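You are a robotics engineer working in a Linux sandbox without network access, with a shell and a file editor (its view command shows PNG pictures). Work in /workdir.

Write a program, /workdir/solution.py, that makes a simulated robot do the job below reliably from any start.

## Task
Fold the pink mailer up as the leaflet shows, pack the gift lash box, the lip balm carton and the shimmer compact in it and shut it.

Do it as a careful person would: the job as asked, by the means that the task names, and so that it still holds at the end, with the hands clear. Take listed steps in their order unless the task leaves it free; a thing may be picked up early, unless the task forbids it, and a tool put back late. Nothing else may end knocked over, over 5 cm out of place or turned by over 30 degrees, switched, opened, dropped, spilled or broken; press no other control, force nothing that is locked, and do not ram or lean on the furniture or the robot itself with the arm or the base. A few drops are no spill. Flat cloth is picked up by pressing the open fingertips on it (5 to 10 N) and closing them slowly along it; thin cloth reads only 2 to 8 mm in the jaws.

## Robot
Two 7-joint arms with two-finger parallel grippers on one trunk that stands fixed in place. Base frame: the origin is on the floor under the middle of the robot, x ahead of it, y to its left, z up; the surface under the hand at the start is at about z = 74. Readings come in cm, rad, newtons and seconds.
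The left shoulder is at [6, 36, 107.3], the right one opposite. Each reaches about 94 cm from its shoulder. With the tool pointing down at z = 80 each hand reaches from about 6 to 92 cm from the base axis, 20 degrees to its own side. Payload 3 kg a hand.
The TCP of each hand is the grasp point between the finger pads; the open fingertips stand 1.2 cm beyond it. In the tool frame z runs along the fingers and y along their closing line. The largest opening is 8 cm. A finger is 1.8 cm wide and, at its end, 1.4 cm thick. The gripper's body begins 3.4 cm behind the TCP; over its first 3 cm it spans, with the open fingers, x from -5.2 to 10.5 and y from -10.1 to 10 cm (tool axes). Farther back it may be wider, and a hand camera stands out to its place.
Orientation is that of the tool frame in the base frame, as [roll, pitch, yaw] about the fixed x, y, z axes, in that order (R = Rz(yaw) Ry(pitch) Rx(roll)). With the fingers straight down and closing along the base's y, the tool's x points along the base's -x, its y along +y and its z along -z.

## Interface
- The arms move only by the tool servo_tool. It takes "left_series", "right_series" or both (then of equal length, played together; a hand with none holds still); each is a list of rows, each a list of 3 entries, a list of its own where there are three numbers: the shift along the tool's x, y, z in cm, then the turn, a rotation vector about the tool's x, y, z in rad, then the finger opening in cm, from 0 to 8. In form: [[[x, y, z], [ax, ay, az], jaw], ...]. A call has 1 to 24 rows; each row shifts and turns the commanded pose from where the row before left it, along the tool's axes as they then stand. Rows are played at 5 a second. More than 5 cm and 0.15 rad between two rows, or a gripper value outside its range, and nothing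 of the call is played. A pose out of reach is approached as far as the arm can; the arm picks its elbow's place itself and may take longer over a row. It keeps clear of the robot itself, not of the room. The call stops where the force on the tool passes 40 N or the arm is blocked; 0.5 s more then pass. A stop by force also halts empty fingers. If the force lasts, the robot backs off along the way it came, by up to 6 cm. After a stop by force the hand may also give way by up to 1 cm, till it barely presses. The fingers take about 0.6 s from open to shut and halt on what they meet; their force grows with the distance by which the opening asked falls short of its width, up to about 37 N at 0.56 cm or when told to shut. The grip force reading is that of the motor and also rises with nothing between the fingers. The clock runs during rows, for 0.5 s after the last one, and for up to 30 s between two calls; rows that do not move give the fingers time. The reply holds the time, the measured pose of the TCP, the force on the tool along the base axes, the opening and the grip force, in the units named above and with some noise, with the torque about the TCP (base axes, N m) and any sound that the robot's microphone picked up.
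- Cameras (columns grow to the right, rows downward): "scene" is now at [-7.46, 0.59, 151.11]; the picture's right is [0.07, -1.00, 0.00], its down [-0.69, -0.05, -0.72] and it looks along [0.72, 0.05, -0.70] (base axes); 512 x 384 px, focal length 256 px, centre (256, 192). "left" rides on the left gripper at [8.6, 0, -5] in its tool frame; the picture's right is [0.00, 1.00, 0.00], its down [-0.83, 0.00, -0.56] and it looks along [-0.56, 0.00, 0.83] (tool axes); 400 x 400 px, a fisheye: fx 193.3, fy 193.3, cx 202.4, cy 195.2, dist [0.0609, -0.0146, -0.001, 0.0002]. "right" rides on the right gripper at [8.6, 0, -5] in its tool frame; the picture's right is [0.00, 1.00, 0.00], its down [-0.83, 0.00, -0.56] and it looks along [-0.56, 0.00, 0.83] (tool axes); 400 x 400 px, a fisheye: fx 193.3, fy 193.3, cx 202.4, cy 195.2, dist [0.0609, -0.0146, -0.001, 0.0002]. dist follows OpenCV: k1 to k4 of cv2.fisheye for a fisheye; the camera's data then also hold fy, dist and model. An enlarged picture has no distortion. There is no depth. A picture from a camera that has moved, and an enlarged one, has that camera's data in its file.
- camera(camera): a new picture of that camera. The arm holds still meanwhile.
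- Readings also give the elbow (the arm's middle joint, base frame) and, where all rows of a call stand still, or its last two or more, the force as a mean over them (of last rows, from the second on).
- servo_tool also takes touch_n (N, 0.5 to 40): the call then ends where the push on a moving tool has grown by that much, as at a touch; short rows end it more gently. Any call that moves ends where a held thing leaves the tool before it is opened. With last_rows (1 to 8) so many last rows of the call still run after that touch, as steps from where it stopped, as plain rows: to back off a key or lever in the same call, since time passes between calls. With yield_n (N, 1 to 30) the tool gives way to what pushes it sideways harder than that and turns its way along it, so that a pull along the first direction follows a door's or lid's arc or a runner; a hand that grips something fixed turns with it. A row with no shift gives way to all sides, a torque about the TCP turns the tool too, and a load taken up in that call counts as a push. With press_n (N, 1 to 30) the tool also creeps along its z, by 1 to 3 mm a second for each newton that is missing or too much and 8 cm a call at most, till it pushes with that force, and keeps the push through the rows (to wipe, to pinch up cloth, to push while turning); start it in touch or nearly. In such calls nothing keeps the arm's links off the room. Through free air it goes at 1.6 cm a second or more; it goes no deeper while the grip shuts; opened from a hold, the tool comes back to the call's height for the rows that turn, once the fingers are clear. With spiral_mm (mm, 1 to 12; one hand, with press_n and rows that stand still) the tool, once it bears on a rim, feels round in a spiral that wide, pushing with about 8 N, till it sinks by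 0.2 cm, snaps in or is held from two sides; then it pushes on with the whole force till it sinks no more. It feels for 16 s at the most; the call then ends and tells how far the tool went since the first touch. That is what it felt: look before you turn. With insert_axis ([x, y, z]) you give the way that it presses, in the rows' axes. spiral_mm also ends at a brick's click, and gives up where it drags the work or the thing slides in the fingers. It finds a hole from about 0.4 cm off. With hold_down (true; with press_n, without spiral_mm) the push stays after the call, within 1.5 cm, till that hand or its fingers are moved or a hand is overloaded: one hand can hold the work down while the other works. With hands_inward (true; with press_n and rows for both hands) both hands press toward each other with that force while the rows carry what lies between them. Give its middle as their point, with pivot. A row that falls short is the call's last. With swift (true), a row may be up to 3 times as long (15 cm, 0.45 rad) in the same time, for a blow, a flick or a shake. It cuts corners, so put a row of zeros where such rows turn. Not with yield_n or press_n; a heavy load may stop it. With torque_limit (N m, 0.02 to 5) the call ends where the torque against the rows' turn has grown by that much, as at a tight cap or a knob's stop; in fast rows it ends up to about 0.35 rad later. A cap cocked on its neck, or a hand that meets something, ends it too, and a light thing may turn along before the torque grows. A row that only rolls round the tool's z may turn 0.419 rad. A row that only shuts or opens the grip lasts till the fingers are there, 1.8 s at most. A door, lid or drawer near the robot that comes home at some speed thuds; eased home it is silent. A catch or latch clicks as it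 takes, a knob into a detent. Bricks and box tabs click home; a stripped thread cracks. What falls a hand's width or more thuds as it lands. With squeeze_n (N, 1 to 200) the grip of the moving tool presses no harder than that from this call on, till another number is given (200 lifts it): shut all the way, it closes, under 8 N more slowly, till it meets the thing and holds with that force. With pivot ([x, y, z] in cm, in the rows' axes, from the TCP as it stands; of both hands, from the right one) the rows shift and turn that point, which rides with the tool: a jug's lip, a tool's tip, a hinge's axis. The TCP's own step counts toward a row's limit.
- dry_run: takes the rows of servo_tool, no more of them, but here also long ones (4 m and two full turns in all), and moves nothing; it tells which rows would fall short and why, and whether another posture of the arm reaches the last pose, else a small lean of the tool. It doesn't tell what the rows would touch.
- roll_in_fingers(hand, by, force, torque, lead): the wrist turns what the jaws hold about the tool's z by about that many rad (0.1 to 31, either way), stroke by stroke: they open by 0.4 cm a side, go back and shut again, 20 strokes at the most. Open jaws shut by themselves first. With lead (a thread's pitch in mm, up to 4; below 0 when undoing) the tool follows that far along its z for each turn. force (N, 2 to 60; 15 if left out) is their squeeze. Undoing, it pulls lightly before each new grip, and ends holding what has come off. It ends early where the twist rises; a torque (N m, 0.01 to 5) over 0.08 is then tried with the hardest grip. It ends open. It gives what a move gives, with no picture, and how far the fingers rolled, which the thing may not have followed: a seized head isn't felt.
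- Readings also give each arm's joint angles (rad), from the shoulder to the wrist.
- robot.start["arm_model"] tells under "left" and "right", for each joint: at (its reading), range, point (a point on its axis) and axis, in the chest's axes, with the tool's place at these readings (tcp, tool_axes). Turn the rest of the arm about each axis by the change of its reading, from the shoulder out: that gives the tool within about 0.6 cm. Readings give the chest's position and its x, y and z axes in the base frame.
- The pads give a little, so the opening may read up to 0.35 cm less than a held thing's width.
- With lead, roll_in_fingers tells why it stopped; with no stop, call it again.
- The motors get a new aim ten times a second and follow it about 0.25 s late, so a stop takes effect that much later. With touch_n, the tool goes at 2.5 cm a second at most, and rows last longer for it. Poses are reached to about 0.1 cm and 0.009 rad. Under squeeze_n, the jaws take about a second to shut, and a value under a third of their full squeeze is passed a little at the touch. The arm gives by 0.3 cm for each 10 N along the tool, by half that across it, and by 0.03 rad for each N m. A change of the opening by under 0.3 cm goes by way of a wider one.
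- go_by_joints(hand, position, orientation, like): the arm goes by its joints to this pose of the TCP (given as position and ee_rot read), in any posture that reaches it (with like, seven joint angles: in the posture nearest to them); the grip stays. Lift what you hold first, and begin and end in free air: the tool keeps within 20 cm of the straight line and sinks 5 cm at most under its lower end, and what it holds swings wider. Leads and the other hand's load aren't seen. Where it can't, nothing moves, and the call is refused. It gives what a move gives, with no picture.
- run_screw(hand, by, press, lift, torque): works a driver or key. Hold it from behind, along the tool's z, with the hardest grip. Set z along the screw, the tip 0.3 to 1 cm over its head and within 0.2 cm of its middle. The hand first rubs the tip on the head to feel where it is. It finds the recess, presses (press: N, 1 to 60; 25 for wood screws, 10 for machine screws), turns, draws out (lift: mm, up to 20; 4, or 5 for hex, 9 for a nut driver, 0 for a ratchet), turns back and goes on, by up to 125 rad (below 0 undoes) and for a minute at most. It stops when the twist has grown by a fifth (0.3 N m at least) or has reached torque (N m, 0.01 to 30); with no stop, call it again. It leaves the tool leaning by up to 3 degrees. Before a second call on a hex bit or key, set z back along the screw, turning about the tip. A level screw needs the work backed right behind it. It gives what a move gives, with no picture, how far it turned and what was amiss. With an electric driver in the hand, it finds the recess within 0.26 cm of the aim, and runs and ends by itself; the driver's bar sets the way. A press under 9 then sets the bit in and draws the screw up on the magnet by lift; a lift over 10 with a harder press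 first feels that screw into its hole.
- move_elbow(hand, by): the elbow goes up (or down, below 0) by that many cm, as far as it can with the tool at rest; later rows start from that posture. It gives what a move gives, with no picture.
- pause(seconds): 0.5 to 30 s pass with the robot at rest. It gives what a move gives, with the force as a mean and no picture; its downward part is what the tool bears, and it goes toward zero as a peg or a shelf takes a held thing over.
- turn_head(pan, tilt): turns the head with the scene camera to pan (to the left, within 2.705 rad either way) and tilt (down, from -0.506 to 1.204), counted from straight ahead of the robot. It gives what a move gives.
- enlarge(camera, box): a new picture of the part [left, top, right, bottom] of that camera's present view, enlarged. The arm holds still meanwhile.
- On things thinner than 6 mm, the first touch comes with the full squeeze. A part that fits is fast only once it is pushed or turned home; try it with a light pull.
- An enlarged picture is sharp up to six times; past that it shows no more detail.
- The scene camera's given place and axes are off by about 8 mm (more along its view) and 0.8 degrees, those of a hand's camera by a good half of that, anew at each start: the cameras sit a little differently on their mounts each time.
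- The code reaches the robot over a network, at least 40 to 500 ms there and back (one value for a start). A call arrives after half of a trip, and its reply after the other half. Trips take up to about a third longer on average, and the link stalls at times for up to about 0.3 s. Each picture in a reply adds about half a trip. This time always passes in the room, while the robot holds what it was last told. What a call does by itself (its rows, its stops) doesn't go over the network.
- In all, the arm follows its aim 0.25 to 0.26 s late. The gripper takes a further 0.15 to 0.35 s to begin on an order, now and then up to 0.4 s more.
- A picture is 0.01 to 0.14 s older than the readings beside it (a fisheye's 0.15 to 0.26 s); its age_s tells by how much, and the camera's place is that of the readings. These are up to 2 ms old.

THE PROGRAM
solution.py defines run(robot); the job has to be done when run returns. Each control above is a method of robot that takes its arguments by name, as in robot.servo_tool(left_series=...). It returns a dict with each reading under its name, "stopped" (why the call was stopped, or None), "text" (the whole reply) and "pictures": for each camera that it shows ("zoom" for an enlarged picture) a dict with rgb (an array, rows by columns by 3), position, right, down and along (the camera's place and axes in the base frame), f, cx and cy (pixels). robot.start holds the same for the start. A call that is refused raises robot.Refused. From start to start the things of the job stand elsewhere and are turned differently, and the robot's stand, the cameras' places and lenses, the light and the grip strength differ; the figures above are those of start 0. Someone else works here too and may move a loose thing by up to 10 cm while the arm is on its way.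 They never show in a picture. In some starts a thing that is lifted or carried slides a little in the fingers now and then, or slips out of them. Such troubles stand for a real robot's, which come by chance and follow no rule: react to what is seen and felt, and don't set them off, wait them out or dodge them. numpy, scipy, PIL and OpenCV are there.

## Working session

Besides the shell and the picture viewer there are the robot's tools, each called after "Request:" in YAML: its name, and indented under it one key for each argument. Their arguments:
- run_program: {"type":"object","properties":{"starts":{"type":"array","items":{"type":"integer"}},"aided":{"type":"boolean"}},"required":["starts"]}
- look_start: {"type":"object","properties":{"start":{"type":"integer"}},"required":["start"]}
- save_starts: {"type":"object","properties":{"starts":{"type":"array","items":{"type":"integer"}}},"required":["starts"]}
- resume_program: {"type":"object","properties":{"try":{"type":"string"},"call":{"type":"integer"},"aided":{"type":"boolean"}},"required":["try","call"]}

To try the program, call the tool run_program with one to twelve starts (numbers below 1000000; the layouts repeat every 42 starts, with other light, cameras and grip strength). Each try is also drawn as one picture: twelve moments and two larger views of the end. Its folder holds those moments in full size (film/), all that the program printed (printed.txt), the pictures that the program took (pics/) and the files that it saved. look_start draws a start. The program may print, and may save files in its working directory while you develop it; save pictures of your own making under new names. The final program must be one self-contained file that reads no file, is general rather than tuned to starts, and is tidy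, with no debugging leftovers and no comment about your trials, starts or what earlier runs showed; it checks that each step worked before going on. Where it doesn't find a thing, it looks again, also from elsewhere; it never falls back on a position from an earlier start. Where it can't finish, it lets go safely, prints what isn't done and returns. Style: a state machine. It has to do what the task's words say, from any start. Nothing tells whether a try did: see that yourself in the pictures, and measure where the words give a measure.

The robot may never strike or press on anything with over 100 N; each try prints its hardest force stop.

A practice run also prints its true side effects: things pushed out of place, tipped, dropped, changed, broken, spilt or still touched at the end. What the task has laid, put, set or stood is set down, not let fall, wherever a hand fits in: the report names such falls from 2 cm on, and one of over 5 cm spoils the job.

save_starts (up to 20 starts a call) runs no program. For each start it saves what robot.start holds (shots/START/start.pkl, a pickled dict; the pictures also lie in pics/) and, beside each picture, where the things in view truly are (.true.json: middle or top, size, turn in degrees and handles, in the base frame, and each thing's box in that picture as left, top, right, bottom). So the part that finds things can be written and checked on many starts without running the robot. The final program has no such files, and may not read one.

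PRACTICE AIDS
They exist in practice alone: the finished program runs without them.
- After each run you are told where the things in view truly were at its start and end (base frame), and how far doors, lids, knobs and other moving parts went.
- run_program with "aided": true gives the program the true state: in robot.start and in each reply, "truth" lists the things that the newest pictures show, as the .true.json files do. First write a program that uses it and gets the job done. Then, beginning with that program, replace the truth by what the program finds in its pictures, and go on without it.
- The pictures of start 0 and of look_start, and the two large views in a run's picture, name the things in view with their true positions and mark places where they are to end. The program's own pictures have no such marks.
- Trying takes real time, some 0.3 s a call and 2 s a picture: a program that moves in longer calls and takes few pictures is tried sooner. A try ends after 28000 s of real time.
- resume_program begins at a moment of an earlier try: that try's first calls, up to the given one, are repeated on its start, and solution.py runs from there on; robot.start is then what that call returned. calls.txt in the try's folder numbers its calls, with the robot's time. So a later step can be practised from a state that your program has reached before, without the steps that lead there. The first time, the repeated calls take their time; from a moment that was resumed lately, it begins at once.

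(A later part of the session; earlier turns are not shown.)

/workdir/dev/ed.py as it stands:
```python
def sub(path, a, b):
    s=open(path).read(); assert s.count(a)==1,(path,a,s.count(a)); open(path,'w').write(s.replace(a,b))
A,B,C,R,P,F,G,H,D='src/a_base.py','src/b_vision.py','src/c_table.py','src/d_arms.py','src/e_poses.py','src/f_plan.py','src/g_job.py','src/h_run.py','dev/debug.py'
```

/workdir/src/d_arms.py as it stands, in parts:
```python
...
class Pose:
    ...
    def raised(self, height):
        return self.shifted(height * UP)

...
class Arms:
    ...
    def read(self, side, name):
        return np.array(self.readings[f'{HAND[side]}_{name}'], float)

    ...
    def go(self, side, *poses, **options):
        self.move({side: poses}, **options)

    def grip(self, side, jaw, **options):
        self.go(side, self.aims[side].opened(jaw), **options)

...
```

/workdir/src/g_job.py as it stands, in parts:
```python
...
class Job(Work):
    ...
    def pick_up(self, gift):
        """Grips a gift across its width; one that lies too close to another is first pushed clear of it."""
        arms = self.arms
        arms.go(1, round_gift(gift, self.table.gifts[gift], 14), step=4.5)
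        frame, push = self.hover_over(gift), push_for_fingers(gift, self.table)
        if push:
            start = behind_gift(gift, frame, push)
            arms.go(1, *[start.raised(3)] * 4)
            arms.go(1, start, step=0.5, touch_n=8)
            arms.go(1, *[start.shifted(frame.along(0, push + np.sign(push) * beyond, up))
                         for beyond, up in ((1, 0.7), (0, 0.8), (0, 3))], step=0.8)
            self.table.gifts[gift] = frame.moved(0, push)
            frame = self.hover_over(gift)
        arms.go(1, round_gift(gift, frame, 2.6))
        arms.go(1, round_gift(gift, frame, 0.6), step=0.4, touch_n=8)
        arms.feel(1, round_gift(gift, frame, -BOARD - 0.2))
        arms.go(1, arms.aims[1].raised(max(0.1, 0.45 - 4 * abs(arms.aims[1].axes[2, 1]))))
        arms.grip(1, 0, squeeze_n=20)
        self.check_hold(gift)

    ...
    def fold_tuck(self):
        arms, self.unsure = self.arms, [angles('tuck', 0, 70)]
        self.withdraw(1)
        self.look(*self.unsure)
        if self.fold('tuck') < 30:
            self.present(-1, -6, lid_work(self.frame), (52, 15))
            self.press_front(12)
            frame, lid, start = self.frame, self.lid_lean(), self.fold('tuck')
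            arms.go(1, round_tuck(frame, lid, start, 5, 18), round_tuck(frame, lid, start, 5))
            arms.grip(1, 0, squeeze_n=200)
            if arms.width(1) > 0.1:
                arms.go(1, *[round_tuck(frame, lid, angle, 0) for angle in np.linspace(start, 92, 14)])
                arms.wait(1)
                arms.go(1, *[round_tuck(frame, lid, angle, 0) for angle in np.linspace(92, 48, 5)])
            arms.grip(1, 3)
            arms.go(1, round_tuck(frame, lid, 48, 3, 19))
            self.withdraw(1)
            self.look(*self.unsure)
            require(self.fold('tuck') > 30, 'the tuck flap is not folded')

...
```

Request:
run_program:
  starts: [13,11]
  aided: true

```text
start 13: the program ran to its end; ended at 100 s after 74 calls; force stops 0; side effects: none; picture: runs/063_start13/film.png
truly, at the start (base frame, cm): pink mailer middle [53.1, 19.5, 74.1], turned 20.0 degrees; gift lash box middle [46.9, -10.9, 75.4], turned -165.0 degrees; pink mailer inside top [53.0, 19.9, 74.3], turned 20.0 degrees; lip balm carton middle [55.4, -8.6, 75.4], turned -165.0 degrees; shimmer compact middle [63.9, -6.2, 75.4], turned 105.0 degrees; gift board middle [55.4, -8.6, 74.3], turned 105.0 degrees; pink mailer right back ear middle [62.0, 32.8, 74.1], turned to 0.0 degrees (shut 90.0, open 0.0); pink mailer back wall middle [49.8, 28.5, 74.1], turned to -0.0 degrees (shut 90.0, open 0.0); pink mailer right outer wall middle [65.8, 24.2, 74.1], turned to 0.0 degrees (shut 90.0, open 0.0); pink mailer right lid wing middle [57.5, 41.4, 74.1], turned to 0.0 degrees (shut 90.0, open 0.0); pink mailer right wall top middle [69.1, 25.3, 74.1], turned to 0.0 degrees (shut 90.0, open 0.0); pink mailer lid middle [46.6, 37.4, 74.1], turned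 to 0.0 degrees (shut 90.0, open 0.0); pink mailer right inner wall middle [72.3, 26.5, 74.1], turned to 0.0 degrees (shut 90.0, open 0.0); pink mailer left front ear middle [44.2, 6.3, 74.1], turned to -0.0 degrees (shut 90.0, open 0.0); pink mailer right front ear middle [68.4, 15.1, 74.1], turned to -0.0 degrees (shut 90.0, open 0.0); pink mailer front wall middle [56.4, 10.6, 74.1], turned to 0.0 degrees (shut 90.0, open 0.0)
truly, at the end (base frame, cm): pink mailer middle [53.1, 19.5, 74.1], turned 20.0 degrees; gift lash box middle [45.4, -11.5, 75.4], turned -164.0 degrees; pink mailer inside top [53.0, 19.9, 74.3], turned 20.0 degrees; lip balm carton middle [55.2, -8.6, 75.4], turned -165.0 degrees; shimmer compact middle [63.9, -6.2, 75.4], turned 105.0 degrees; gift board middle [55.4, -8.6, 74.3], turned 105.0 degrees; pink mailer left front ear middle [44.2, 6.3, 74.1], turned to -0.0 degrees (shut 90.0, open 0.0); pink mailer front wall middle [56.4, 10.6, 74.1], turned to 0.0 degrees (shut 90.0, open 0.0); pink mailer right front ear middle [68.4, 15.1, 74.1], turned to -0.0 degrees (shut 90.0, open 0.0); pink mailer tuck flap middle [43.6, 45.8, 74.1], turned to -0.0 degrees (shut 90.0, open 0.0); pink mailer left outer wall middle [40.4, 14.9, 74.1], turned to 0.0 degrees (shut 90.0, open 0.0); pink mailer left wall top middle [37.1, 13.7, 74.1], turned to 0.0 degrees (shut 90.0, open 0.0); pink mailer left inner wall middle [33.9, 12.6, 74.1], turned to 0.0 degrees (shut 90.0, open 0.0); pink mailer lid middle [46.6, 37.4, 74.1], turned to 0.0 degrees (shut 90.0, open 0.0); pink mailer left lid wing middle [35.7, 33.5, 74.1], turned to 0.0 degrees (shut 90.0, open 0.0); pink mailer right lid wing middle [57.5, 41.4, 74.1], turned to 0.0 degrees (shut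 90.0, open 0.0)
truly, parts that move: pink mailer right back ear turns from 90 (shut) to 0 (open) degrees: 0 at the start, 0 to 0 on the way, 0 at the end; pink mailer back wall turns from 90 (shut) to 0 (open) degrees: -0 at the start, -0 to -0 on the way, -0 at the end; pink mailer right outer wall turns from 90 (shut) to 0 (open) degrees: 0 at the start, 0 to 0 on the way, 0 at the end; pink mailer right lid wing turns from 90 (shut) to 0 (open) degrees: 0 at the start, 0 to 0 on the way, 0 at the end; pink mailer right wall top turns from 90 (shut) to 0 (open) degrees: 0 at the start, 0 to 0 on the way, 0 at the end; pink mailer lid turns from 90 (shut) to 0 (open) degrees: 0 at the start, 0 to 0 on the way, 0 at the end; pink mailer right inner wall turns from 90 (shut) to 0 (open) degrees: 0 at the start, 0 to 0 on the way, 0 at the end; pink mailer left front ear turns from 90 (shut) to 0 (open) degrees: -0 at the start, -0 to -0 on the way, -0 at the end

start 11: the program ran to its end; ended at 109 s after 69 calls; force stops 0; side effects: none; picture: runs/063_start11/film.png
truly, at the start (base frame, cm): pink mailer middle [63.9, 20.6, 74.1], turned -61.0 degrees; gift lash box middle [67.1, -22.9, 75.4], turned -180.0 degrees; pink mailer inside top [64.2, 20.8, 74.3], turned -61.0 degrees; lip balm carton middle [75.9, -22.8, 75.4], turned -180.0 degrees; shimmer compact middle [84.7, -22.8, 75.4], turned 90.0 degrees; pink mailer back wall middle [72.3, 25.2, 74.1], turned to -0.0 degrees (shut 90.0, open 0.0); pink mailer left outer wall middle [57.4, 32.5, 74.1], turned to 0.0 degrees (shut 90.0, open 0.0); pink mailer left back ear middle [66.0, 36.4, 74.1], turned to 0.0 degrees (shut 90.0, open 0.0); pink mailer left wall top middle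 [55.7, 35.5, 74.1], turned to 0.0 degrees (shut 90.0, open 0.0); pink mailer front wall middle [55.5, 16.1, 74.1], turned to 0.0 degrees (shut 90.0, open 0.0); pink mailer left front ear middle [49.4, 27.4, 74.1], turned to -0.0 degrees (shut 90.0, open 0.0); pink mailer left inner wall middle [54.1, 38.5, 74.1], turned to 0.0 degrees (shut 90.0, open 0.0); pink mailer lid middle [80.5, 29.7, 74.1], turned to 0.0 degrees (shut 90.0, open 0.0); pink mailer left lid wing middle [75.1, 39.9, 74.1], turned to 0.0 degrees (shut 90.0, open 0.0); pink mailer right back ear middle [78.3, 13.8, 74.1], turned to 0.0 degrees (shut 90.0, open 0.0); pink mailer right outer wall middle [70.3, 8.7, 74.1], turned to 0.0 degrees (shut 90.0, open 0.0)
truly, at the end (base frame, cm): pink mailer middle [63.9, 20.6, 74.1], turned -61.0 degrees; gift lash box middle [65.6, -23.0, 75.4], turned -180.0 degrees; pink mailer inside top [64.2, 20.8, 74.3], turned -61.0 degrees; lip balm carton middle [75.9, -22.7, 75.4], turned 180.0 degrees; shimmer compact middle [84.7, -22.8, 75.4], turned 90.0 degrees; gift board middle [75.9, -22.8, 74.3], turned 90.0 degrees; pink mailer right inner wall middle [73.6, 2.7, 74.1], turned to 0.0 degrees (shut 90.0, open 0.0); pink mailer right wall top middle [72.0, 5.7, 74.1], turned to 0.0 degrees (shut 90.0, open 0.0); pink mailer right front ear middle [61.7, 4.8, 74.1], turned to -0.0 degrees (shut 90.0, open 0.0); pink mailer right outer wall middle [70.3, 8.7, 74.1], turned to 0.0 degrees (shut 90.0, open 0.0); pink mailer left inner wall middle [54.1, 38.5, 74.1], turned to 0.0 degrees (shut 90.0, open 0.0); pink mailer left wall top middle [55.7, 35.5, 74.1], turned to 0.0 degrees (shut 90.0, open 0.0); pink mailer right back ear middle [78.3, 13.8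, 74.1], turned to 0.0 degrees (shut 90.0, open 0.0); pink mailer left front ear middle [49.4, 27.4, 74.1], turned to -0.0 degrees (shut 90.0, open 0.0); pink mailer left outer wall middle [57.4, 32.5, 74.1], turned to 0.0 degrees (shut 90.0, open 0.0); pink mailer left back ear middle [66.0, 36.4, 74.1], turned to 0.0 degrees (shut 90.0, open 0.0)
truly, parts that move: pink mailer back wall turns from 90 (shut) to 0 (open) degrees: -0 at the start, -0 to -0 on the way, -0 at the end; pink mailer left outer wall turns from 90 (shut) to 0 (open) degrees: 0 at the start, 0 to 0 on the way, 0 at the end; pink mailer left back ear turns from 90 (shut) to 0 (open) degrees: 0 at the start, 0 to 0 on the way, 0 at the end; pink mailer left wall top turns from 90 (shut) to 0 (open) degrees: 0 at the start, 0 to 0 on the way, 0 at the end; pink mailer front wall turns from 90 (shut) to 0 (open) degrees: 0 at the start, 0 to 0 on the way, 0 at the end; pink mailer left front ear turns from 90 (shut) to 0 (open) degrees: -0 at the start, -0 to -0 on the way, -0 at the end; pink mailer left inner wall turns from 90 (shut) to 0 (open) degrees: 0 at the start, 0 to 0 on the way, 0 at the end; pink mailer lid turns from 90 (shut) to 0 (open) degrees: 0 at the start, 0 to 0 on the way, 0 at the end
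```

```bash
cd /workdir && for s in 13 11; do grep -v "^ *$" runs/063_start$s/printed.txt | cut -c1-170 | tail -n +19 | grep -v "run:"; done
```

```text
pushed ('sh box', [49.3, -10.2, 75.4], -165.0) ('carton', [55.4, -8.6, 75.4], -165.0) ('ompact', [63.9, -6.2, 75.4], 105.0) (' board', [55.4, -8.6, 74.3], 105.0)
. #31 pick_up:1618 r e[-0.01  0.23  0.17] 0d F[ 0. -0. -0.] w6.96/0
. #32 hover_over:1607 r e[-0.25  0.14 -0.05] 0d F[-1.  1.  0.] w6.96/0
. #34 pick_up:1622 r e[-0.21  0.15  0.15] 0d F[ 0.  0. -0.] w0.01/30
. #35 pick_up:1623 r e[-0.04  0.11  0.02] 0d F[-1. -1. -0.] w0.01/29
. #36 pick_up:1624 r e[0.03 0.   0.08] 0d F[1. 0. 1.] w0.01/29
. #37 hover_over:1607 r e[-0.06  0.14 -0.04] 0d F[-1. -0.  0.] w6.90/0
. #39 pick_up:1628 r e[0.01 0.06 0.17] 0d F[ 0. -0.  0.] w6.90/0
. #40 pick_up:1629 r e[ 0.08 -0.09  0.13] 0d F[-1. -1.  0.] w6.90/0
. #41 pick_up:1630 r e[-0.05  0.07  0.85] 0d F[ 0.  0. -0.] w6.90/0
. #42 pick_up:1631 r e[ 0.    0.03 -0.03] 0d F[0. 0. 0.] w6.90/0
. #43 pick_up:1632 r e[ 0.    0.03 -0.03] 0d F[ 1. -0.  0.] w4.39/19
gripped ('sh box', [50.5, -14.5, 75.4], -164.0) ('carton', [55.4, -8.6, 75.4], -165.0) ('ompact', [63.9, -6.2, 75.4], 105.0) (' board', [55.4, -8.6, 74.3], 105.0)
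put ('sh box', [45.4, -11.5, 75.4], -164.0) ('carton', [55.4, -8.6, 75.4], -165.0) ('ompact', [63.9, -6.2, 75.4], 105.0) (' board', [55.4, -8.6, 74.3], 105.0)
. #50 hover_over:1607 r e[ 0.13  0.25 -0.05] 0d F[-1.  0.  0.] w6.84/0
before ('sh box', [45.4, -11.5, 75.4], -164.0) ('carton', [55.4, -8.6, 75.4], -165.0) ('ompact', [63.9, -6.2, 75.4], 105.0) (' board', [55.4, -8.6, 74.3], 105.0)
0
pushed ('sh box', [45.4, -11.5, 75.4], -164.0) ('carton', [58.2, -7.9, 75.4], -165.0) ('ompact', [63.9, -6.2, 75.4], 105.0) (' board', [55.4, -8.6, 74.3], 105.0)
. #57 pick_up:1618 r e[ 0.21  0.12 -0.05] 0d F[0. 0. 0.] w6.88/0
. #58 hover_over:1607 r e[0.07 0.13 0.09] 0d F[0. 0. 1.] w6.88/0
. #60 pick_up:1622 r e[-0.01  0.21  0.01] 0d F[ 1.  0. -0.] w3.94/0
. #61 pick_up:1623 r e[ 0.03 -0.02 -0.05] 0d F[-0. -0.  0.] w0.00/18
. #62 pick_up:1624 r e[ 0.21  0.01 -0.09] 0d F[-1.  0. -1.] w0.00/17
. #63 hover_over:1607 r e[-0.1   0.08 -0.09] 0d F[ 0. -1.  1.] w6.90/0
. #65 pick_up:1628 r e[-0.16 -0.09 -0.16] 0d F[-0.  0. -1.] w6.90/0
. #66 pick_up:1629 r e[ 0.08  0.03 -0.15] 0d F[-1.  0. -0.] w6.90/0
. #67 pick_up:1630 r e[0.08 0.05 0.83] 0d F[-0.  0.  0.] w6.90/0
. #68 pick_up:1631 r e[ 0.02 -0.02 -0.07] 0d F[ 0. -0. -1.] w6.90/0
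. #69 pick_up:1632 r e[ 0.01 -0.02 -0.08] 0d F[ 0.  0. -0.] w4.42/17
gripped ('sh box', [45.4, -11.5, 75.4], -164.0) ('carton', [59.4, -11.8, 75.4], -165.0) ('ompact', [63.9, -6.2, 75.4], 105.0) (' board', [55.4, -8.6, 74.3], 105.0)
put ('sh box', [45.4, -11.5, 75.4], -164.0) ('carton', [55.2, -8.6, 75.4], -165.0) ('ompact', [63.9, -6.2, 75.4], 105.0) (' board', [55.4, -8.6, 74.3], 105.0)
pushed ('sh box', [70.1, -22.9, 75.4], -180.0) ('carton', [75.9, -22.8, 75.4], -180.0) ('ompact', [84.7, -22.8, 75.4], 90.0) (' board', [75.9, -22.8, 74.3], 90.0)
. #26 pick_up:1618 r e[-0.1  -0.03  0.07] 0d F[-1. -1. -1.] w6.87/0
. #27 hover_over:1607 r e[-0.1   0.06 -0.16] 0d F[-1.  0.  0.] w6.87/0
. #29 pick_up:1622 r e[-0.03  0.04 -0.18] 0d F[-0. -0. -0.] w0.00/22
. #30 pick_up:1623 r e[-0.09  0.   -0.12] 0d F[-0.  0.  1.] w0.00/22
. #31 pick_up:1624 r e[-0.03  0.09 -0.02] 0d F[ 0.  0. -0.] w0.00/23
. #32 hover_over:1607 r e[-0.08  0.09 -0.07] 0d F[-0. -0.  0.] w6.91/0
. #34 pick_up:1628 r e[-0.04  0.03 -0.07] 0d F[-0. -0.  0.] w6.91/0
. #35 pick_up:1629 r e[ 0.01  0.16 -0.1 ] 0d F[-0.  1. -0.] w6.91/0
. #36 pick_up:1630 r e[0.01 0.09 0.84] 0d F[ 0. -0.  0.] w6.91/0
. #37 pick_up:1631 r e[-0.11 -0.05 -0.07] 0d F[-0.  0. -1.] w6.91/0
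. #38 pick_up:1632 r e[-0.03 -0.01  0.02] 0d F[ 0. -1.  2.] w4.40/16
gripped ('sh box', [70.3, -27.9, 75.4], -180.0) ('carton', [75.9, -22.8, 75.4], -180.0) ('ompact', [84.7, -22.8, 75.4], 90.0) (' board', [75.9, -22.8, 74.3], 90.0)
put ('sh box', [65.6, -23.0, 75.4], -180.0) ('carton', [75.9, -22.8, 75.4], -180.0) ('ompact', [84.7, -22.8, 75.4], 90.0) (' board', [75.9, -22.8, 74.3], 90.0)
. #45 hover_over:1607 r e[-0.01 -0.15  0.06] 0d F[-0.  0.  1.] w6.87/0
before ('sh box', [65.6, -23.0, 75.4], -180.0) ('carton', [75.9, -22.8, 75.4], -180.0) ('ompact', [84.7, -22.8, 75.4], 90.0) (' board', [75.9, -22.8, 74.3], 90.0)
0
pushed ('sh box', [65.6, -23.0, 75.4], -180.0) ('carton', [79.0, -22.9, 75.4], -179.0) ('ompact', [84.7, -22.8, 75.4], 90.0) (' board', [75.9, -22.8, 74.3], 90.0)
. #52 pick_up:1618 r e[-0.27 -0.04  0.08] 1d F[ 0. -1. -1.] w6.84/0
. #53 hover_over:1607 r e[-0.02  0.02  0.15] 0d F[-1. -1.  1.] w6.84/0
. #55 pick_up:1622 r e[-0.01 -0.06  0.12] 0d F[-0.  0. -1.] w3.58/0
. #56 pick_up:1623 r e[-0.02 -0.11  0.01] 0d F[-0.  0.  0.] w0.00/23
. #57 pick_up:1624 r e[-0.   -0.14  0.04] 0d F[-0.  1.  1.] w0.00/23
. #58 hover_over:1607 r e[0.05 0.1  0.1 ] 0d F[ 0.  1. -0.] w6.86/0
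. #60 pick_up:1628 r e[-0.07  0.08  0.05] 0d F[-1. -0. -0.] w6.86/0
. #61 pick_up:1629 r e[-0.02 -0.07  0.04] 0d F[0. 1. 1.] w6.86/0
. #62 pick_up:1630 r e[-0.04 -0.03  0.82] 0d F[-0.  0.  0.] w6.86/0
. #63 pick_up:1631 r e[ 0.   -0.02 -0.03] 0d F[ 0. -0. -0.] w6.86/0
. #64 pick_up:1632 r e[-0.01 -0.02 -0.02] 0d F[-0. -1. -0.] w4.44/17
gripped ('sh box', [65.6, -23.0, 75.4], -180.0) ('carton', [79.0, -27.5, 75.4], -180.0) ('ompact', [84.7, -22.8, 75.4], 90.0) (' board', [75.9, -22.8, 74.3], 90.0)
put ('sh box', [65.6, -23.0, 75.4], -180.0) ('carton', [75.9, -22.7, 75.4], 180.0) ('ompact', [84.7, -22.8, 75.4], 90.0) (' board', [75.9, -22.8, 74.3], 90.0)
```

```bash
cd /workdir && cat > /tmp/e1.py <<'EOF'
exec(open('dev/ed.py').read())
sub(G, '''            arms.go(1, *[start.raised(3)] * 4)
''', '''            arms.grip(1, 0, squeeze_n=200)
            arms.go(1, start.raised(3))
''')
EOF
python3 /tmp/e1.py; sed -n '110,$p' src/a_base.py; cat src/b_vision.py; awk 'length > 120 {print FILENAME": "FNR": "length}' src/*.py
```

```text
class Panel:
    """A convex piece of card, given by its outline in the flat blank and by the crease it hangs on."""

    def __init__(self, parent, pivot, axis, outline):
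        self.parent, self.pivot, self.axis = parent, vec(*pivot, CARD / 2), vec(*axis, 0)
        self.outline = np.array(outline, float)
        ends = np.roll(self.outline, -1, axis=0)
        self.normals = unit((ends - self.outline)[:, ::-1] * (1, -1))
        self.normals *= np.sign(((self.outline - self.outline.mean(0)) * self.normals).sum(1))[:, None]
        self.limits = (self.outline * self.normals).sum(1)
        rim, outward = [], []
        for start, end, normal in zip(self.outline, ends, self.normals):
            count = max(1, round(np.linalg.norm(end - start) / 0.6))
            rim += [start + (end - start) * (k + 0.5) / count for k in range(count)]
            outward += [normal] * count
        self.rim = np.c_[rim, np.full(len(rim), CARD / 2)]
        self.outward = np.c_[outward, np.zeros(len(rim))]
        self.cut = None

    def covers(self, points, margin=0.0):
        return (points[:, :2] @ self.normals.T <= self.limits + margin).all(1)


def rectangle(x0, x1, y0, y1):
    return [(x0, y0), (x1, y0), (x1, y1), (x0, y1)]


def make_panels():
    tuck = [(8.75, 25.16), (8.75, 28.8), (8.42, 29.8), (7.72, 30.52), (6.7, 30.85)]
    ear = [(10, 6.7), (10, 12.5), (13.6, 12.25), (16, 10.9), (16, 7.05), (15.6, 6.7)]
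    wing = [(9.22, 12.9), (11, 13.55), (12.3, 14.75), (13.5, 16.3), (14.6, 18.3), (14.6, 22.62), (9.22, 24.53)]
    panels = {
        'floor': Panel(None, (0, 0), (1, 0), rectangle(-10.33, 10.33, -6.4, 6.4)),
        'front': Panel('floor', (0, -6.4), (-1, 0), rectangle(-10, 10, -12.7, -6.4)),
        'back': Panel('floor', (0, 6.4), (1, 0), rectangle(-10, 10, 6.4, 12.7)),
        'lid': Panel('back', (0, 12.7), (1, 0), rectangle(-9.22, 9.22, 12.7, 25.16)),
        'tuck': Panel('lid', (0, 25.16), (1, 0), tuck + [(-x, y) for x, y in tuck[::-1]]),
    }
    for side, hand in HAND.items():
        for name, parent, hinge, outline in (
                ('front ear', 'front', 10, [(x, -y) for x, y in ear]),
                ('back ear', 'back', 10, ear),
                ('outer', 'floor', 10.33, rectangle(10.33, 16.63, -6.55, 6.55)),
                ('ridge', f'{hand} outer', 16.63, rectangle(16.63, 17.31, -6.2, 6.2)),
                ('inner', f'{hand} ridge', 17.31, [(17.31, -6.13), (23.44, -5.83), (23.44, 5.83), (17.31, 6.13)]),
                ('wing', 'lid', 9.22, wing)):
            panels[f'{hand} {name}'] = Panel(parent, (side * hinge, 0), (0, -side),
                                             [(side * x, y) for x, y in outline])
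    for name, panel in panels.items():
        x, y = abs(panel.rim[:, 0]), panel.rim[:, 1]
        notch, tabs = np.hypot(x, y + 12.7) < 1.5, (x > 23.3) & (abs(abs(y) - 3.3) < 1.4)
        plain = ~notch & ~tabs & ((abs(y) > 7.1) | ('ear' not in name))
        panel.rim, panel.outward = panel.rim[plain], panel.outward[plain]
        beyond = panel.rim + 0.08 * panel.outward
        panel.cut = ~np.any([other.covers(beyond) for other in panels.values() if other is not panel], axis=0)
    return panels


PANELS = make_panels()


class Mailer:
    """Where the mailer stands and how far each crease is folded."""

    def __init__(self, frame, folds=None):
        self.frame, self.folds = frame, dict.fromkeys(PANELS, 0.0) | (folds or {})

    def but(self, folds=None, frame=None):
        return Mailer(frame or self.frame, self.folds | (folds or {}))

    def placements(self):
        """For each panel, the rotation and shift from the flat blank to the base frame."""
        placed = {None: (self.frame.axes, self.frame.origin)}
        for name, panel in PANELS.items():
            rotation, shift = placed[panel.parent]
            if self.folds[name]:
                fold = turn(panel.axis, self.folds[name])
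                rotation, shift = rotation @ fold, rotation @ (panel.pivot - fold @ panel.pivot) + shift
            placed[name] = rotation, shift
        del placed[None]
        return placed

    def standing(self):
        """In its own frame, those of its corners that a hand over the table would strike."""
        corners = self.frame.to_local(np.vstack(self.outlines()))
        return corners[corners[:, 2] > 4] * (1, 1, 0)

    def outlines(self):
        return [np.c_[PANELS[name].outline, np.zeros(len(PANELS[name].outline))] @ rotation.T + shift
                for name, (rotation, shift) in self.placements().items()]


def family(name):
    """A panel and all that hang on it."""
    return [name] + [member for child, panel in PANELS.items() if panel.parent == name for member in family(child)]


# ---------------------------------------------------------------- seeing

MOUNT_DOUBT = {'scene': vec(1.2, 1.2, 1.8, 1, 1, 1), 'left': np.full(6, 0.6), 'right': np.full(6, 0.6)}


class View:
    """A picture, with colours taken relative to the table and its camera's mounting error allowed for."""

    def __init__(self, picture, camera, mounts, arms):
        self.picture, self.camera, self.mounts = picture, camera, mounts
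        self.arms = arms[np.linalg.norm(arms[:, :3] - picture['position'], axis=1) > 4]
        self.given_axes = np.array([picture[key] for key in ('right', 'down', 'along')], float)
        self.rgb = self.balanced(np.asarray(picture['rgb'], np.float32))
        red, green, blue = cv2.split(cv2.GaussianBlur(self.rgb, (0, 0), 0.6))
        excess = red - green
        self.pink = np.maximum(excess - np.maximum(abs(blue - green - 0.15 * excess) - 0.3 * excess - 3, 0), 0)
        self.is_pink = np.clip(self.pink / (red + green + 20) * 20 - 0.6, 0, 1)

    @staticmethod
    def balanced(rgb):
        pixels = cv2.blur(rgb, (5, 5))[::4, ::4].reshape(-1, 3)
        pixels = pixels[pixels[:, 1] > 0.6 * np.percentile(pixels[:, 1], 85)]
        redness = pixels[:, 0] / (pixels[:, 1] + 1)
        low, high = np.percentile(redness, (10, 35))
        grey = np.median(pixels[(redness >= low) & (redness <= high)], axis=0)
        return rgb * (grey[1] / (grey + 1e-3))

    def pose(self, mounts=None):
        error = (mounts or self.mounts)[self.camera]
        return self.picture['position'] + error[:3] @ self.given_axes, turn_by(error[3:]) @ self.given_axes

    def project(self, points, mounts=None):
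        eye, axes = self.pose(mounts)
        local, data = (points - eye) @ axes.T, self.picture
        if data.get('model') == 'fisheye':
            angle = np.arctan2(np.hypot(local[..., 0], local[..., 1]), local[..., 2])
            radius = angle * np.polyval([*data['dist'][::-1], 1], np.minimum(angle, 1.6) ** 2)
            flat = unit(local[..., :2]) * radius[..., None]
        else:
            flat = local[..., :2] / np.maximum(local[..., 2:], 1e-3)
        return flat * (data['f'], data.get('fy', data['f'])) + (data['cx'] - 0.5, data['cy'] - 0.5)

    def shows(self, pixels):
        return ((pixels > 3) & (pixels < np.array(self.pink.shape[::-1]) - 4)).all(-1)

    def behind_arms(self, points):
        eye = self.pose()[0]
        lines, centres = points - eye, self.arms[:, :3] - eye
        part = np.clip(lines @ centres.T / (lines ** 2).sum(1)[:, None], 0, 1)
        return (np.linalg.norm(part[..., None] * lines[:, None] - centres, axis=2) < self.arms[:, 3] + 0.3).any(1)

    @staticmethod
    def sample(image, pixels):
        return map_coordinates(image, [pixels[..., 1], pixels[..., 0]], order=1, mode='constant')

    def from_above(self, image, centre, half, height, step):
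        """The picture laid on a level plane; gives the new picture and the place of each of its pixels."""
        x, y = np.meshgrid(*[np.arange(c - h, c + h, step) for c, h in zip(centre, half)], indexing='ij')
        places = np.dstack([x, y, np.full_like(x, height)])
        pixels = self.project(places).astype(np.float32)
        return cv2.remap(image, pixels[..., 0], pixels[..., 1], cv2.INTER_LINEAR), places


class Edges:
    """Points on the mailer's outlines at which a view should show the pink end, or a cut edge as a line across it."""

    def __init__(self, mailer, view, panels=None, clear=0.4):
        eye, placed = view.pose()[0], mailer.placements()
        parts = []
        for name in panels or PANELS:
            panel, (rotation, shift) = PANELS[name], placed[name]
            sight = unit((eye - shift) @ rotation - panel.rim)
            parts.append((np.full(len(sight), name, object), panel.rim, panel.rim @ rotation.T + shift,
                          panel.outward @ rotation.T, np.tile(rotation[:, 2], (len(sight), 1)), sight[:, 2],
                          panel.cut & ((sight * panel.outward).sum(1) > 0.5)))
        names, flat, points, outward, face, facing, cut_shows = [np.concatenate(column) for column in zip(*parts)]
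        lift = np.sign(facing)[:, None] * CARD / 2
        hidden = self.first_hit(placed, eye, points + lift * face - 0.1 * outward, names) < 0.995
        free = np.isinf(self.first_hit(placed, eye, points + clear * (outward - 0.5 * np.sign(lift) * face), names))
        keep = ~hidden & np.where(free, abs(facing) > 0.12, cut_shows)
        flat, points = flat + lift * free[:, None] * UP, points + lift * free[:, None] * face
        pixels = view.project(points)
        normal = unit(view.project(points + 0.1 * np.cross(outward, face)) - pixels)[:, ::-1] * (1, -1)
        normal *= np.where(((view.project(points + 0.1 * outward) - pixels) * normal).sum(1) < 0, -1, 1)[:, None]
        keep &= view.shows(pixels) & ~view.behind_arms(points)
        self.view, self.names, self.flat, self.free = view, names[keep], flat[keep], free[keep]
        self.points, self.outward, self.pixels, self.normal = points[keep], outward[keep], pixels[keep], normal[keep]
        self.scale = view.picture['f'] / np.linalg.norm(self.points - eye, axis=1)

    @staticmethod
    def first_hit(placed, eye, targets, own):
        """Where each sight line first meets another panel, as a part of the way to its target."""
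        first = np.full(len(targets), np.inf)
        for name, (rotation, shift) in placed.items():
            start, line = (eye - shift) @ rotation, (targets - eye) @ rotation
            part = (CARD / 2 - start[2]) / np.where(abs(line[:, 2]) < 1e-6, 1e-6, line[:, 2])
            hit = PANELS[name].covers(start + part[:, None] * line, 0.05) & (part > 0) & (own != name)
            first = np.where(hit, np.minimum(first, part), first)
        return first

    def points_of(self, mailer):
        points = np.zeros_like(self.flat)
        for name, (rotation, shift) in mailer.placements().items():
            chosen = self.names == name
            points[chosen] = self.flat[chosen] @ rotation.T + shift
        return points

    def match(self, reach):
        """For each point, the offset in pixels to the best fall or dip of the pink within reach, and how clear it is."""
        spans = np.maximum(reach * self.scale, 2.0)
        steps = np.arange(-np.ceil(spans.max(initial=2)) - 1, np.ceil(spans.max(initial=2)) + 1.1, 0.5)

        def profile(shift):
            return self.view.sample(self.view.pink,
                                    self.pixels[:, None] + (steps + shift[:, None])[..., None] * self.normal[:, None])

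        flank = np.where(self.free, 1.5, 3 + 0.15 * self.scale)
        inside, outside, free = profile(-flank), profile(flank), self.free[:, None]
        level = np.where(free, inside, np.minimum(inside, outside))
        fall = level - np.where(free, outside, profile(0 * flank))
        clarity = fall / (level + 6) * np.where(free, 1, 2)
        merit = np.where(abs(steps) <= spans[:, None], fall * np.maximum(clarity, 0), 0)
        best = (merit * (1 - 0.4 * (steps / spans[:, None]) ** 2)).argmax(1).clip(1, len(steps) - 2)
        rows = np.arange(len(best))
        before, peak, after = (fall[rows, best + k] for k in (-1, 0, 1))
        fine = np.clip((after - before) / np.maximum(2 * (2 * peak - before - after), 1e-3), -1, 1)
        return steps[best] + 0.5 * fine, np.where(peak > 6, np.clip(clarity[rows, best] * 3 - 0.75, 0, 1), 0)

    def support(self, reach=0.15):
        """How many of the points lie on a pink edge."""
        offset, clarity = self.match(reach)
        return (clarity * np.exp(-0.5 * (offset / np.maximum(reach * self.scale, 1.5)) ** 2)).sum()


def place_mailer(mailer, view, reach, yaw_reach):
    """The place near the mailer's at which its outline best encloses the view's pink."""
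    edges = Edges(mailer, view, clear=1.2)
    every = max(1, edges.free.sum() // 90)
    points, outward = edges.points[edges.free][::every], edges.outward[edges.free][::every]
    if len(points) < 10:
        return mailer
    probes = mailer.frame.to_local(np.array([points - outward, points + 1.2 * outward]))
    grid = np.arange(-reach, reach + 0.1, 1.0)
    shifts = np.array([(x, y, 0) for x in grid for y in grid])
    best = -np.inf, mailer.frame
    for yaw in mailer.frame.yaw + np.arange(-yaw_reach, yaw_reach + 0.1, 3):
        turned = Frame(mailer.frame.x, mailer.frame.y, yaw).to_base(probes)
        seen = view.sample(view.is_pink, view.project(turned + shifts[:, None, None])).mean(2)
        scores = seen[:, 0] - seen[:, 1]
        if scores.max() > best[0]:
            best = scores.max(), Frame(*(mailer.frame.origin + shifts[scores.argmax()])[:2], wrap(yaw))
    return mailer.but(frame=best[1])


def fit_mailer(mailer, views, folds=(), cameras=(), reaches=(1.5, 0.8, 0.4, 0.25), panels=None):
    """Fits the mailer's place, the named folds and the named cameras' mounting errors to the views' edges."""
    mounts = views[0].mounts
    start = np.r_[mailer.frame.x, mailer.frame.y, mailer.frame.yaw, [mailer.folds[name] for name in folds],
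                  np.zeros(6 * len(cameras))]
    doubt = np.concatenate([vec(5, 5, 15), np.full(len(folds), 6.0)] + [MOUNT_DOUBT[name] for name in cameras])

    def unpack(values):
        errors = values[3 + len(folds):].reshape(-1, 6)
        return (mailer.but(dict(zip(folds, values[3:])), Frame(*values[:3])), mounts | dict(zip(cameras, errors)))

    values = np.concatenate([start[:3 + len(folds)]] + [mounts[name] for name in cameras])
    for reach in reaches:
        all_edges = [Edges(unpack(values)[0], view, panels) for view in views]
        offsets, clarity = map(np.concatenate, zip(*[edges.match(reach) for edges in all_edges]))
        width = np.concatenate([np.maximum(0.3 * reach * edges.scale, 0.4) for edges in all_edges])

        def misses(trial):
            shape, errors = unpack(trial)
            return np.concatenate([((edges.view.project(edges.points_of(shape), errors) - edges.pixels)
                                    * edges.normal).sum(1) for edges in all_edges]) - offsets

        miss = misses(values)
        slopes = np.transpose([(misses(values + 0.01 * step) - miss) / 0.01 for step in np.eye(len(values))])
        change = np.zeros(len(values))
        for spread in (4, 2, 1, 1, 1):
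            weights = clarity / (width ** 2 + ((miss + slopes @ change) / spread) ** 2)
            change = np.linalg.solve((slopes.T * weights) @ slopes + np.diag(doubt ** -2.0),
                                     (start - values) / doubt ** 2 - (slopes.T * weights) @ miss)
        values = values + change
        mounts.update(unpack(values)[1])
    return unpack(values)[0]


def agreement(mailer, views, panels=None):
    """The part of the expected edges that the views bear out."""
    all_edges = [Edges(mailer, view, panels) for view in views]
    return sum(edges.support(0.25) for edges in all_edges) / max(sum(len(edges.flat) for edges in all_edges), 8)


def likeliest(mailer, views, choices):
    """The mailer with that one of the sets of folds which the views bear out best."""
    panels = list(dict.fromkeys(member for name in choices[0] for member in family(name)))

    def score(folds):
        all_edges = [Edges(mailer.but(folds), view, panels) for view in views]
        return sum(edges.support(0.35) - 0.3 * len(edges.flat) for edges in all_edges)

    return mailer.but(max(choices, key=score))


def search_mailer(view, folds=None):
    """The rough place of a mailer with these folds, wherever on the table it is."""
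    pink, places = view.from_above(view.is_pink, (62, 10), (42, 62), TABLE, 1.0)
    centre = places.reshape(-1, 3)[cv2.blur(pink, (25, 25)).argmax()]
    guesses = [place_mailer(Mailer(Frame(*centre[:2], yaw).moved(0, -4), folds), view, 10 if folds else 7, 15)
               for yaw in range(0, 360, 30)]
    guesses = [fit_mailer(guess, [view], reaches=(2.5, 1.5, 0.8)) for guess in guesses]
    return max(guesses, key=lambda guess: Edges(guess, view).support(0.5))


class Eyes:
    """The three cameras, and their mounting errors as far as these are known."""

    def __init__(self, arms):
        self.arms, self.overview = arms, None
        self.mounts = {camera: np.zeros(6) for camera in MOUNT_DOUBT}

    def view(self, camera):
        return View(self.arms.call('camera', camera=camera)['pictures'][camera], camera, self.mounts, self.arms.balls())

    def turn_head(self, pan, tilt):
        self.arms.call('turn_head', pan=pan, tilt=tilt)
        self.overview = self.view('scene')

    def zoom(self, point, half):
        """An enlarged picture from the head, reaching this far to both sides of the point."""
        eye, axes = self.overview.pose()
        size = vec(*self.overview.pink.shape[::-1])
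        reach = np.minimum(self.overview.picture['f'] * half / ((point - eye) @ axes[2]) * vec(1, 0.75), size / 2)
        middle = np.clip(self.overview.project(point), reach, size - reach)
        reply = self.arms.call('enlarge', camera='scene', box=[*(middle - reach).tolist(), *(middle + reach).tolist()])
        return View(reply['pictures']['zoom'], 'scene', self.mounts, self.arms.balls())

    def over_table(self):
        return self.zoom(vec(62, 5, TABLE), 62)

    def over_gifts(self):
        return self.zoom(vec(58, -22, TABLE), 42)

    def round_mailer(self, mailer):
        """A view of the mailer from each camera, the head's first."""
        corners = np.vstack(mailer.outlines())
        middle = (corners.min(0) + corners.max(0)) / 2
        half = np.linalg.norm(corners - middle, axis=1).max() + 7
        return [self.zoom(middle, half)] + [self.view(hand) for hand in HAND.values()]

    def calibrate(self, mailer, hand_views, head_view):
        """Finds the cameras' mounting errors from several views of the flat blank; gives the blank's place."""
        mailer = fit_mailer(place_mailer(mailer, hand_views[0], 8, 12), hand_views[:1])
        mailer = fit_mailer(mailer, hand_views, cameras=('left', 'right'), reaches=(2, 1.2, 0.7, 0.4, 0.25, 0.25))
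        seen = fit_mailer(place_mailer(mailer, head_view, 5, 6), [head_view])
        self.mounts['scene'][:3] += head_view.given_axes @ (mailer.frame.origin - seen.frame.origin)
        return fit_mailer(mailer, hand_views + [head_view], cameras=tuple(MOUNT_DOUBT),
                          reaches=(1.5, 0.8, 0.4, 0.25, 0.25))


def follow_mailer(mailer, views, doubts, loose, cameras=()):
    """The mailer as the views show it. Each doubt lists sets of folds to choose among; loose folds are refined."""
    unsure = {member for choices in doubts for name in choices[0] for member in family(name)}
    sure = [name for name in PANELS if name not in unsure]
    best = -1.0, mailer
    for reach, yaw_reach in ((0, 0), (4, 12), (12, 36)):
        trial = place_mailer(mailer, views[0], reach, yaw_reach) if reach else mailer
        trial = fit_mailer(trial, views, reaches=(1.5, 0.8, 0.5), panels=sure)
        for choices in doubts:
            trial = likeliest(trial, views, choices)
        trial = fit_mailer(trial, views, loose, cameras, reaches=(0.8, 0.5, 0.3, 0.25))
        best = max(best, (agreement(trial, views), trial), key=lambda pair: pair[0])
        if best[0] > 0.5:
            break
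    return best[1]
src/b_vision.py: 110: 121
src/e_poses.py: 21: 121
src/e_poses.py: 39: 122
src/e_poses.py: 111: 121
src/e_poses.py: 173: 124
src/f_plan.py: 10: 121
src/f_plan.py: 119: 123
src/g_job.py: 197: 139
src/g_job.py: 412: 122
src/g_job.py: 578: 125
src/g_job.py: 581: 129
```

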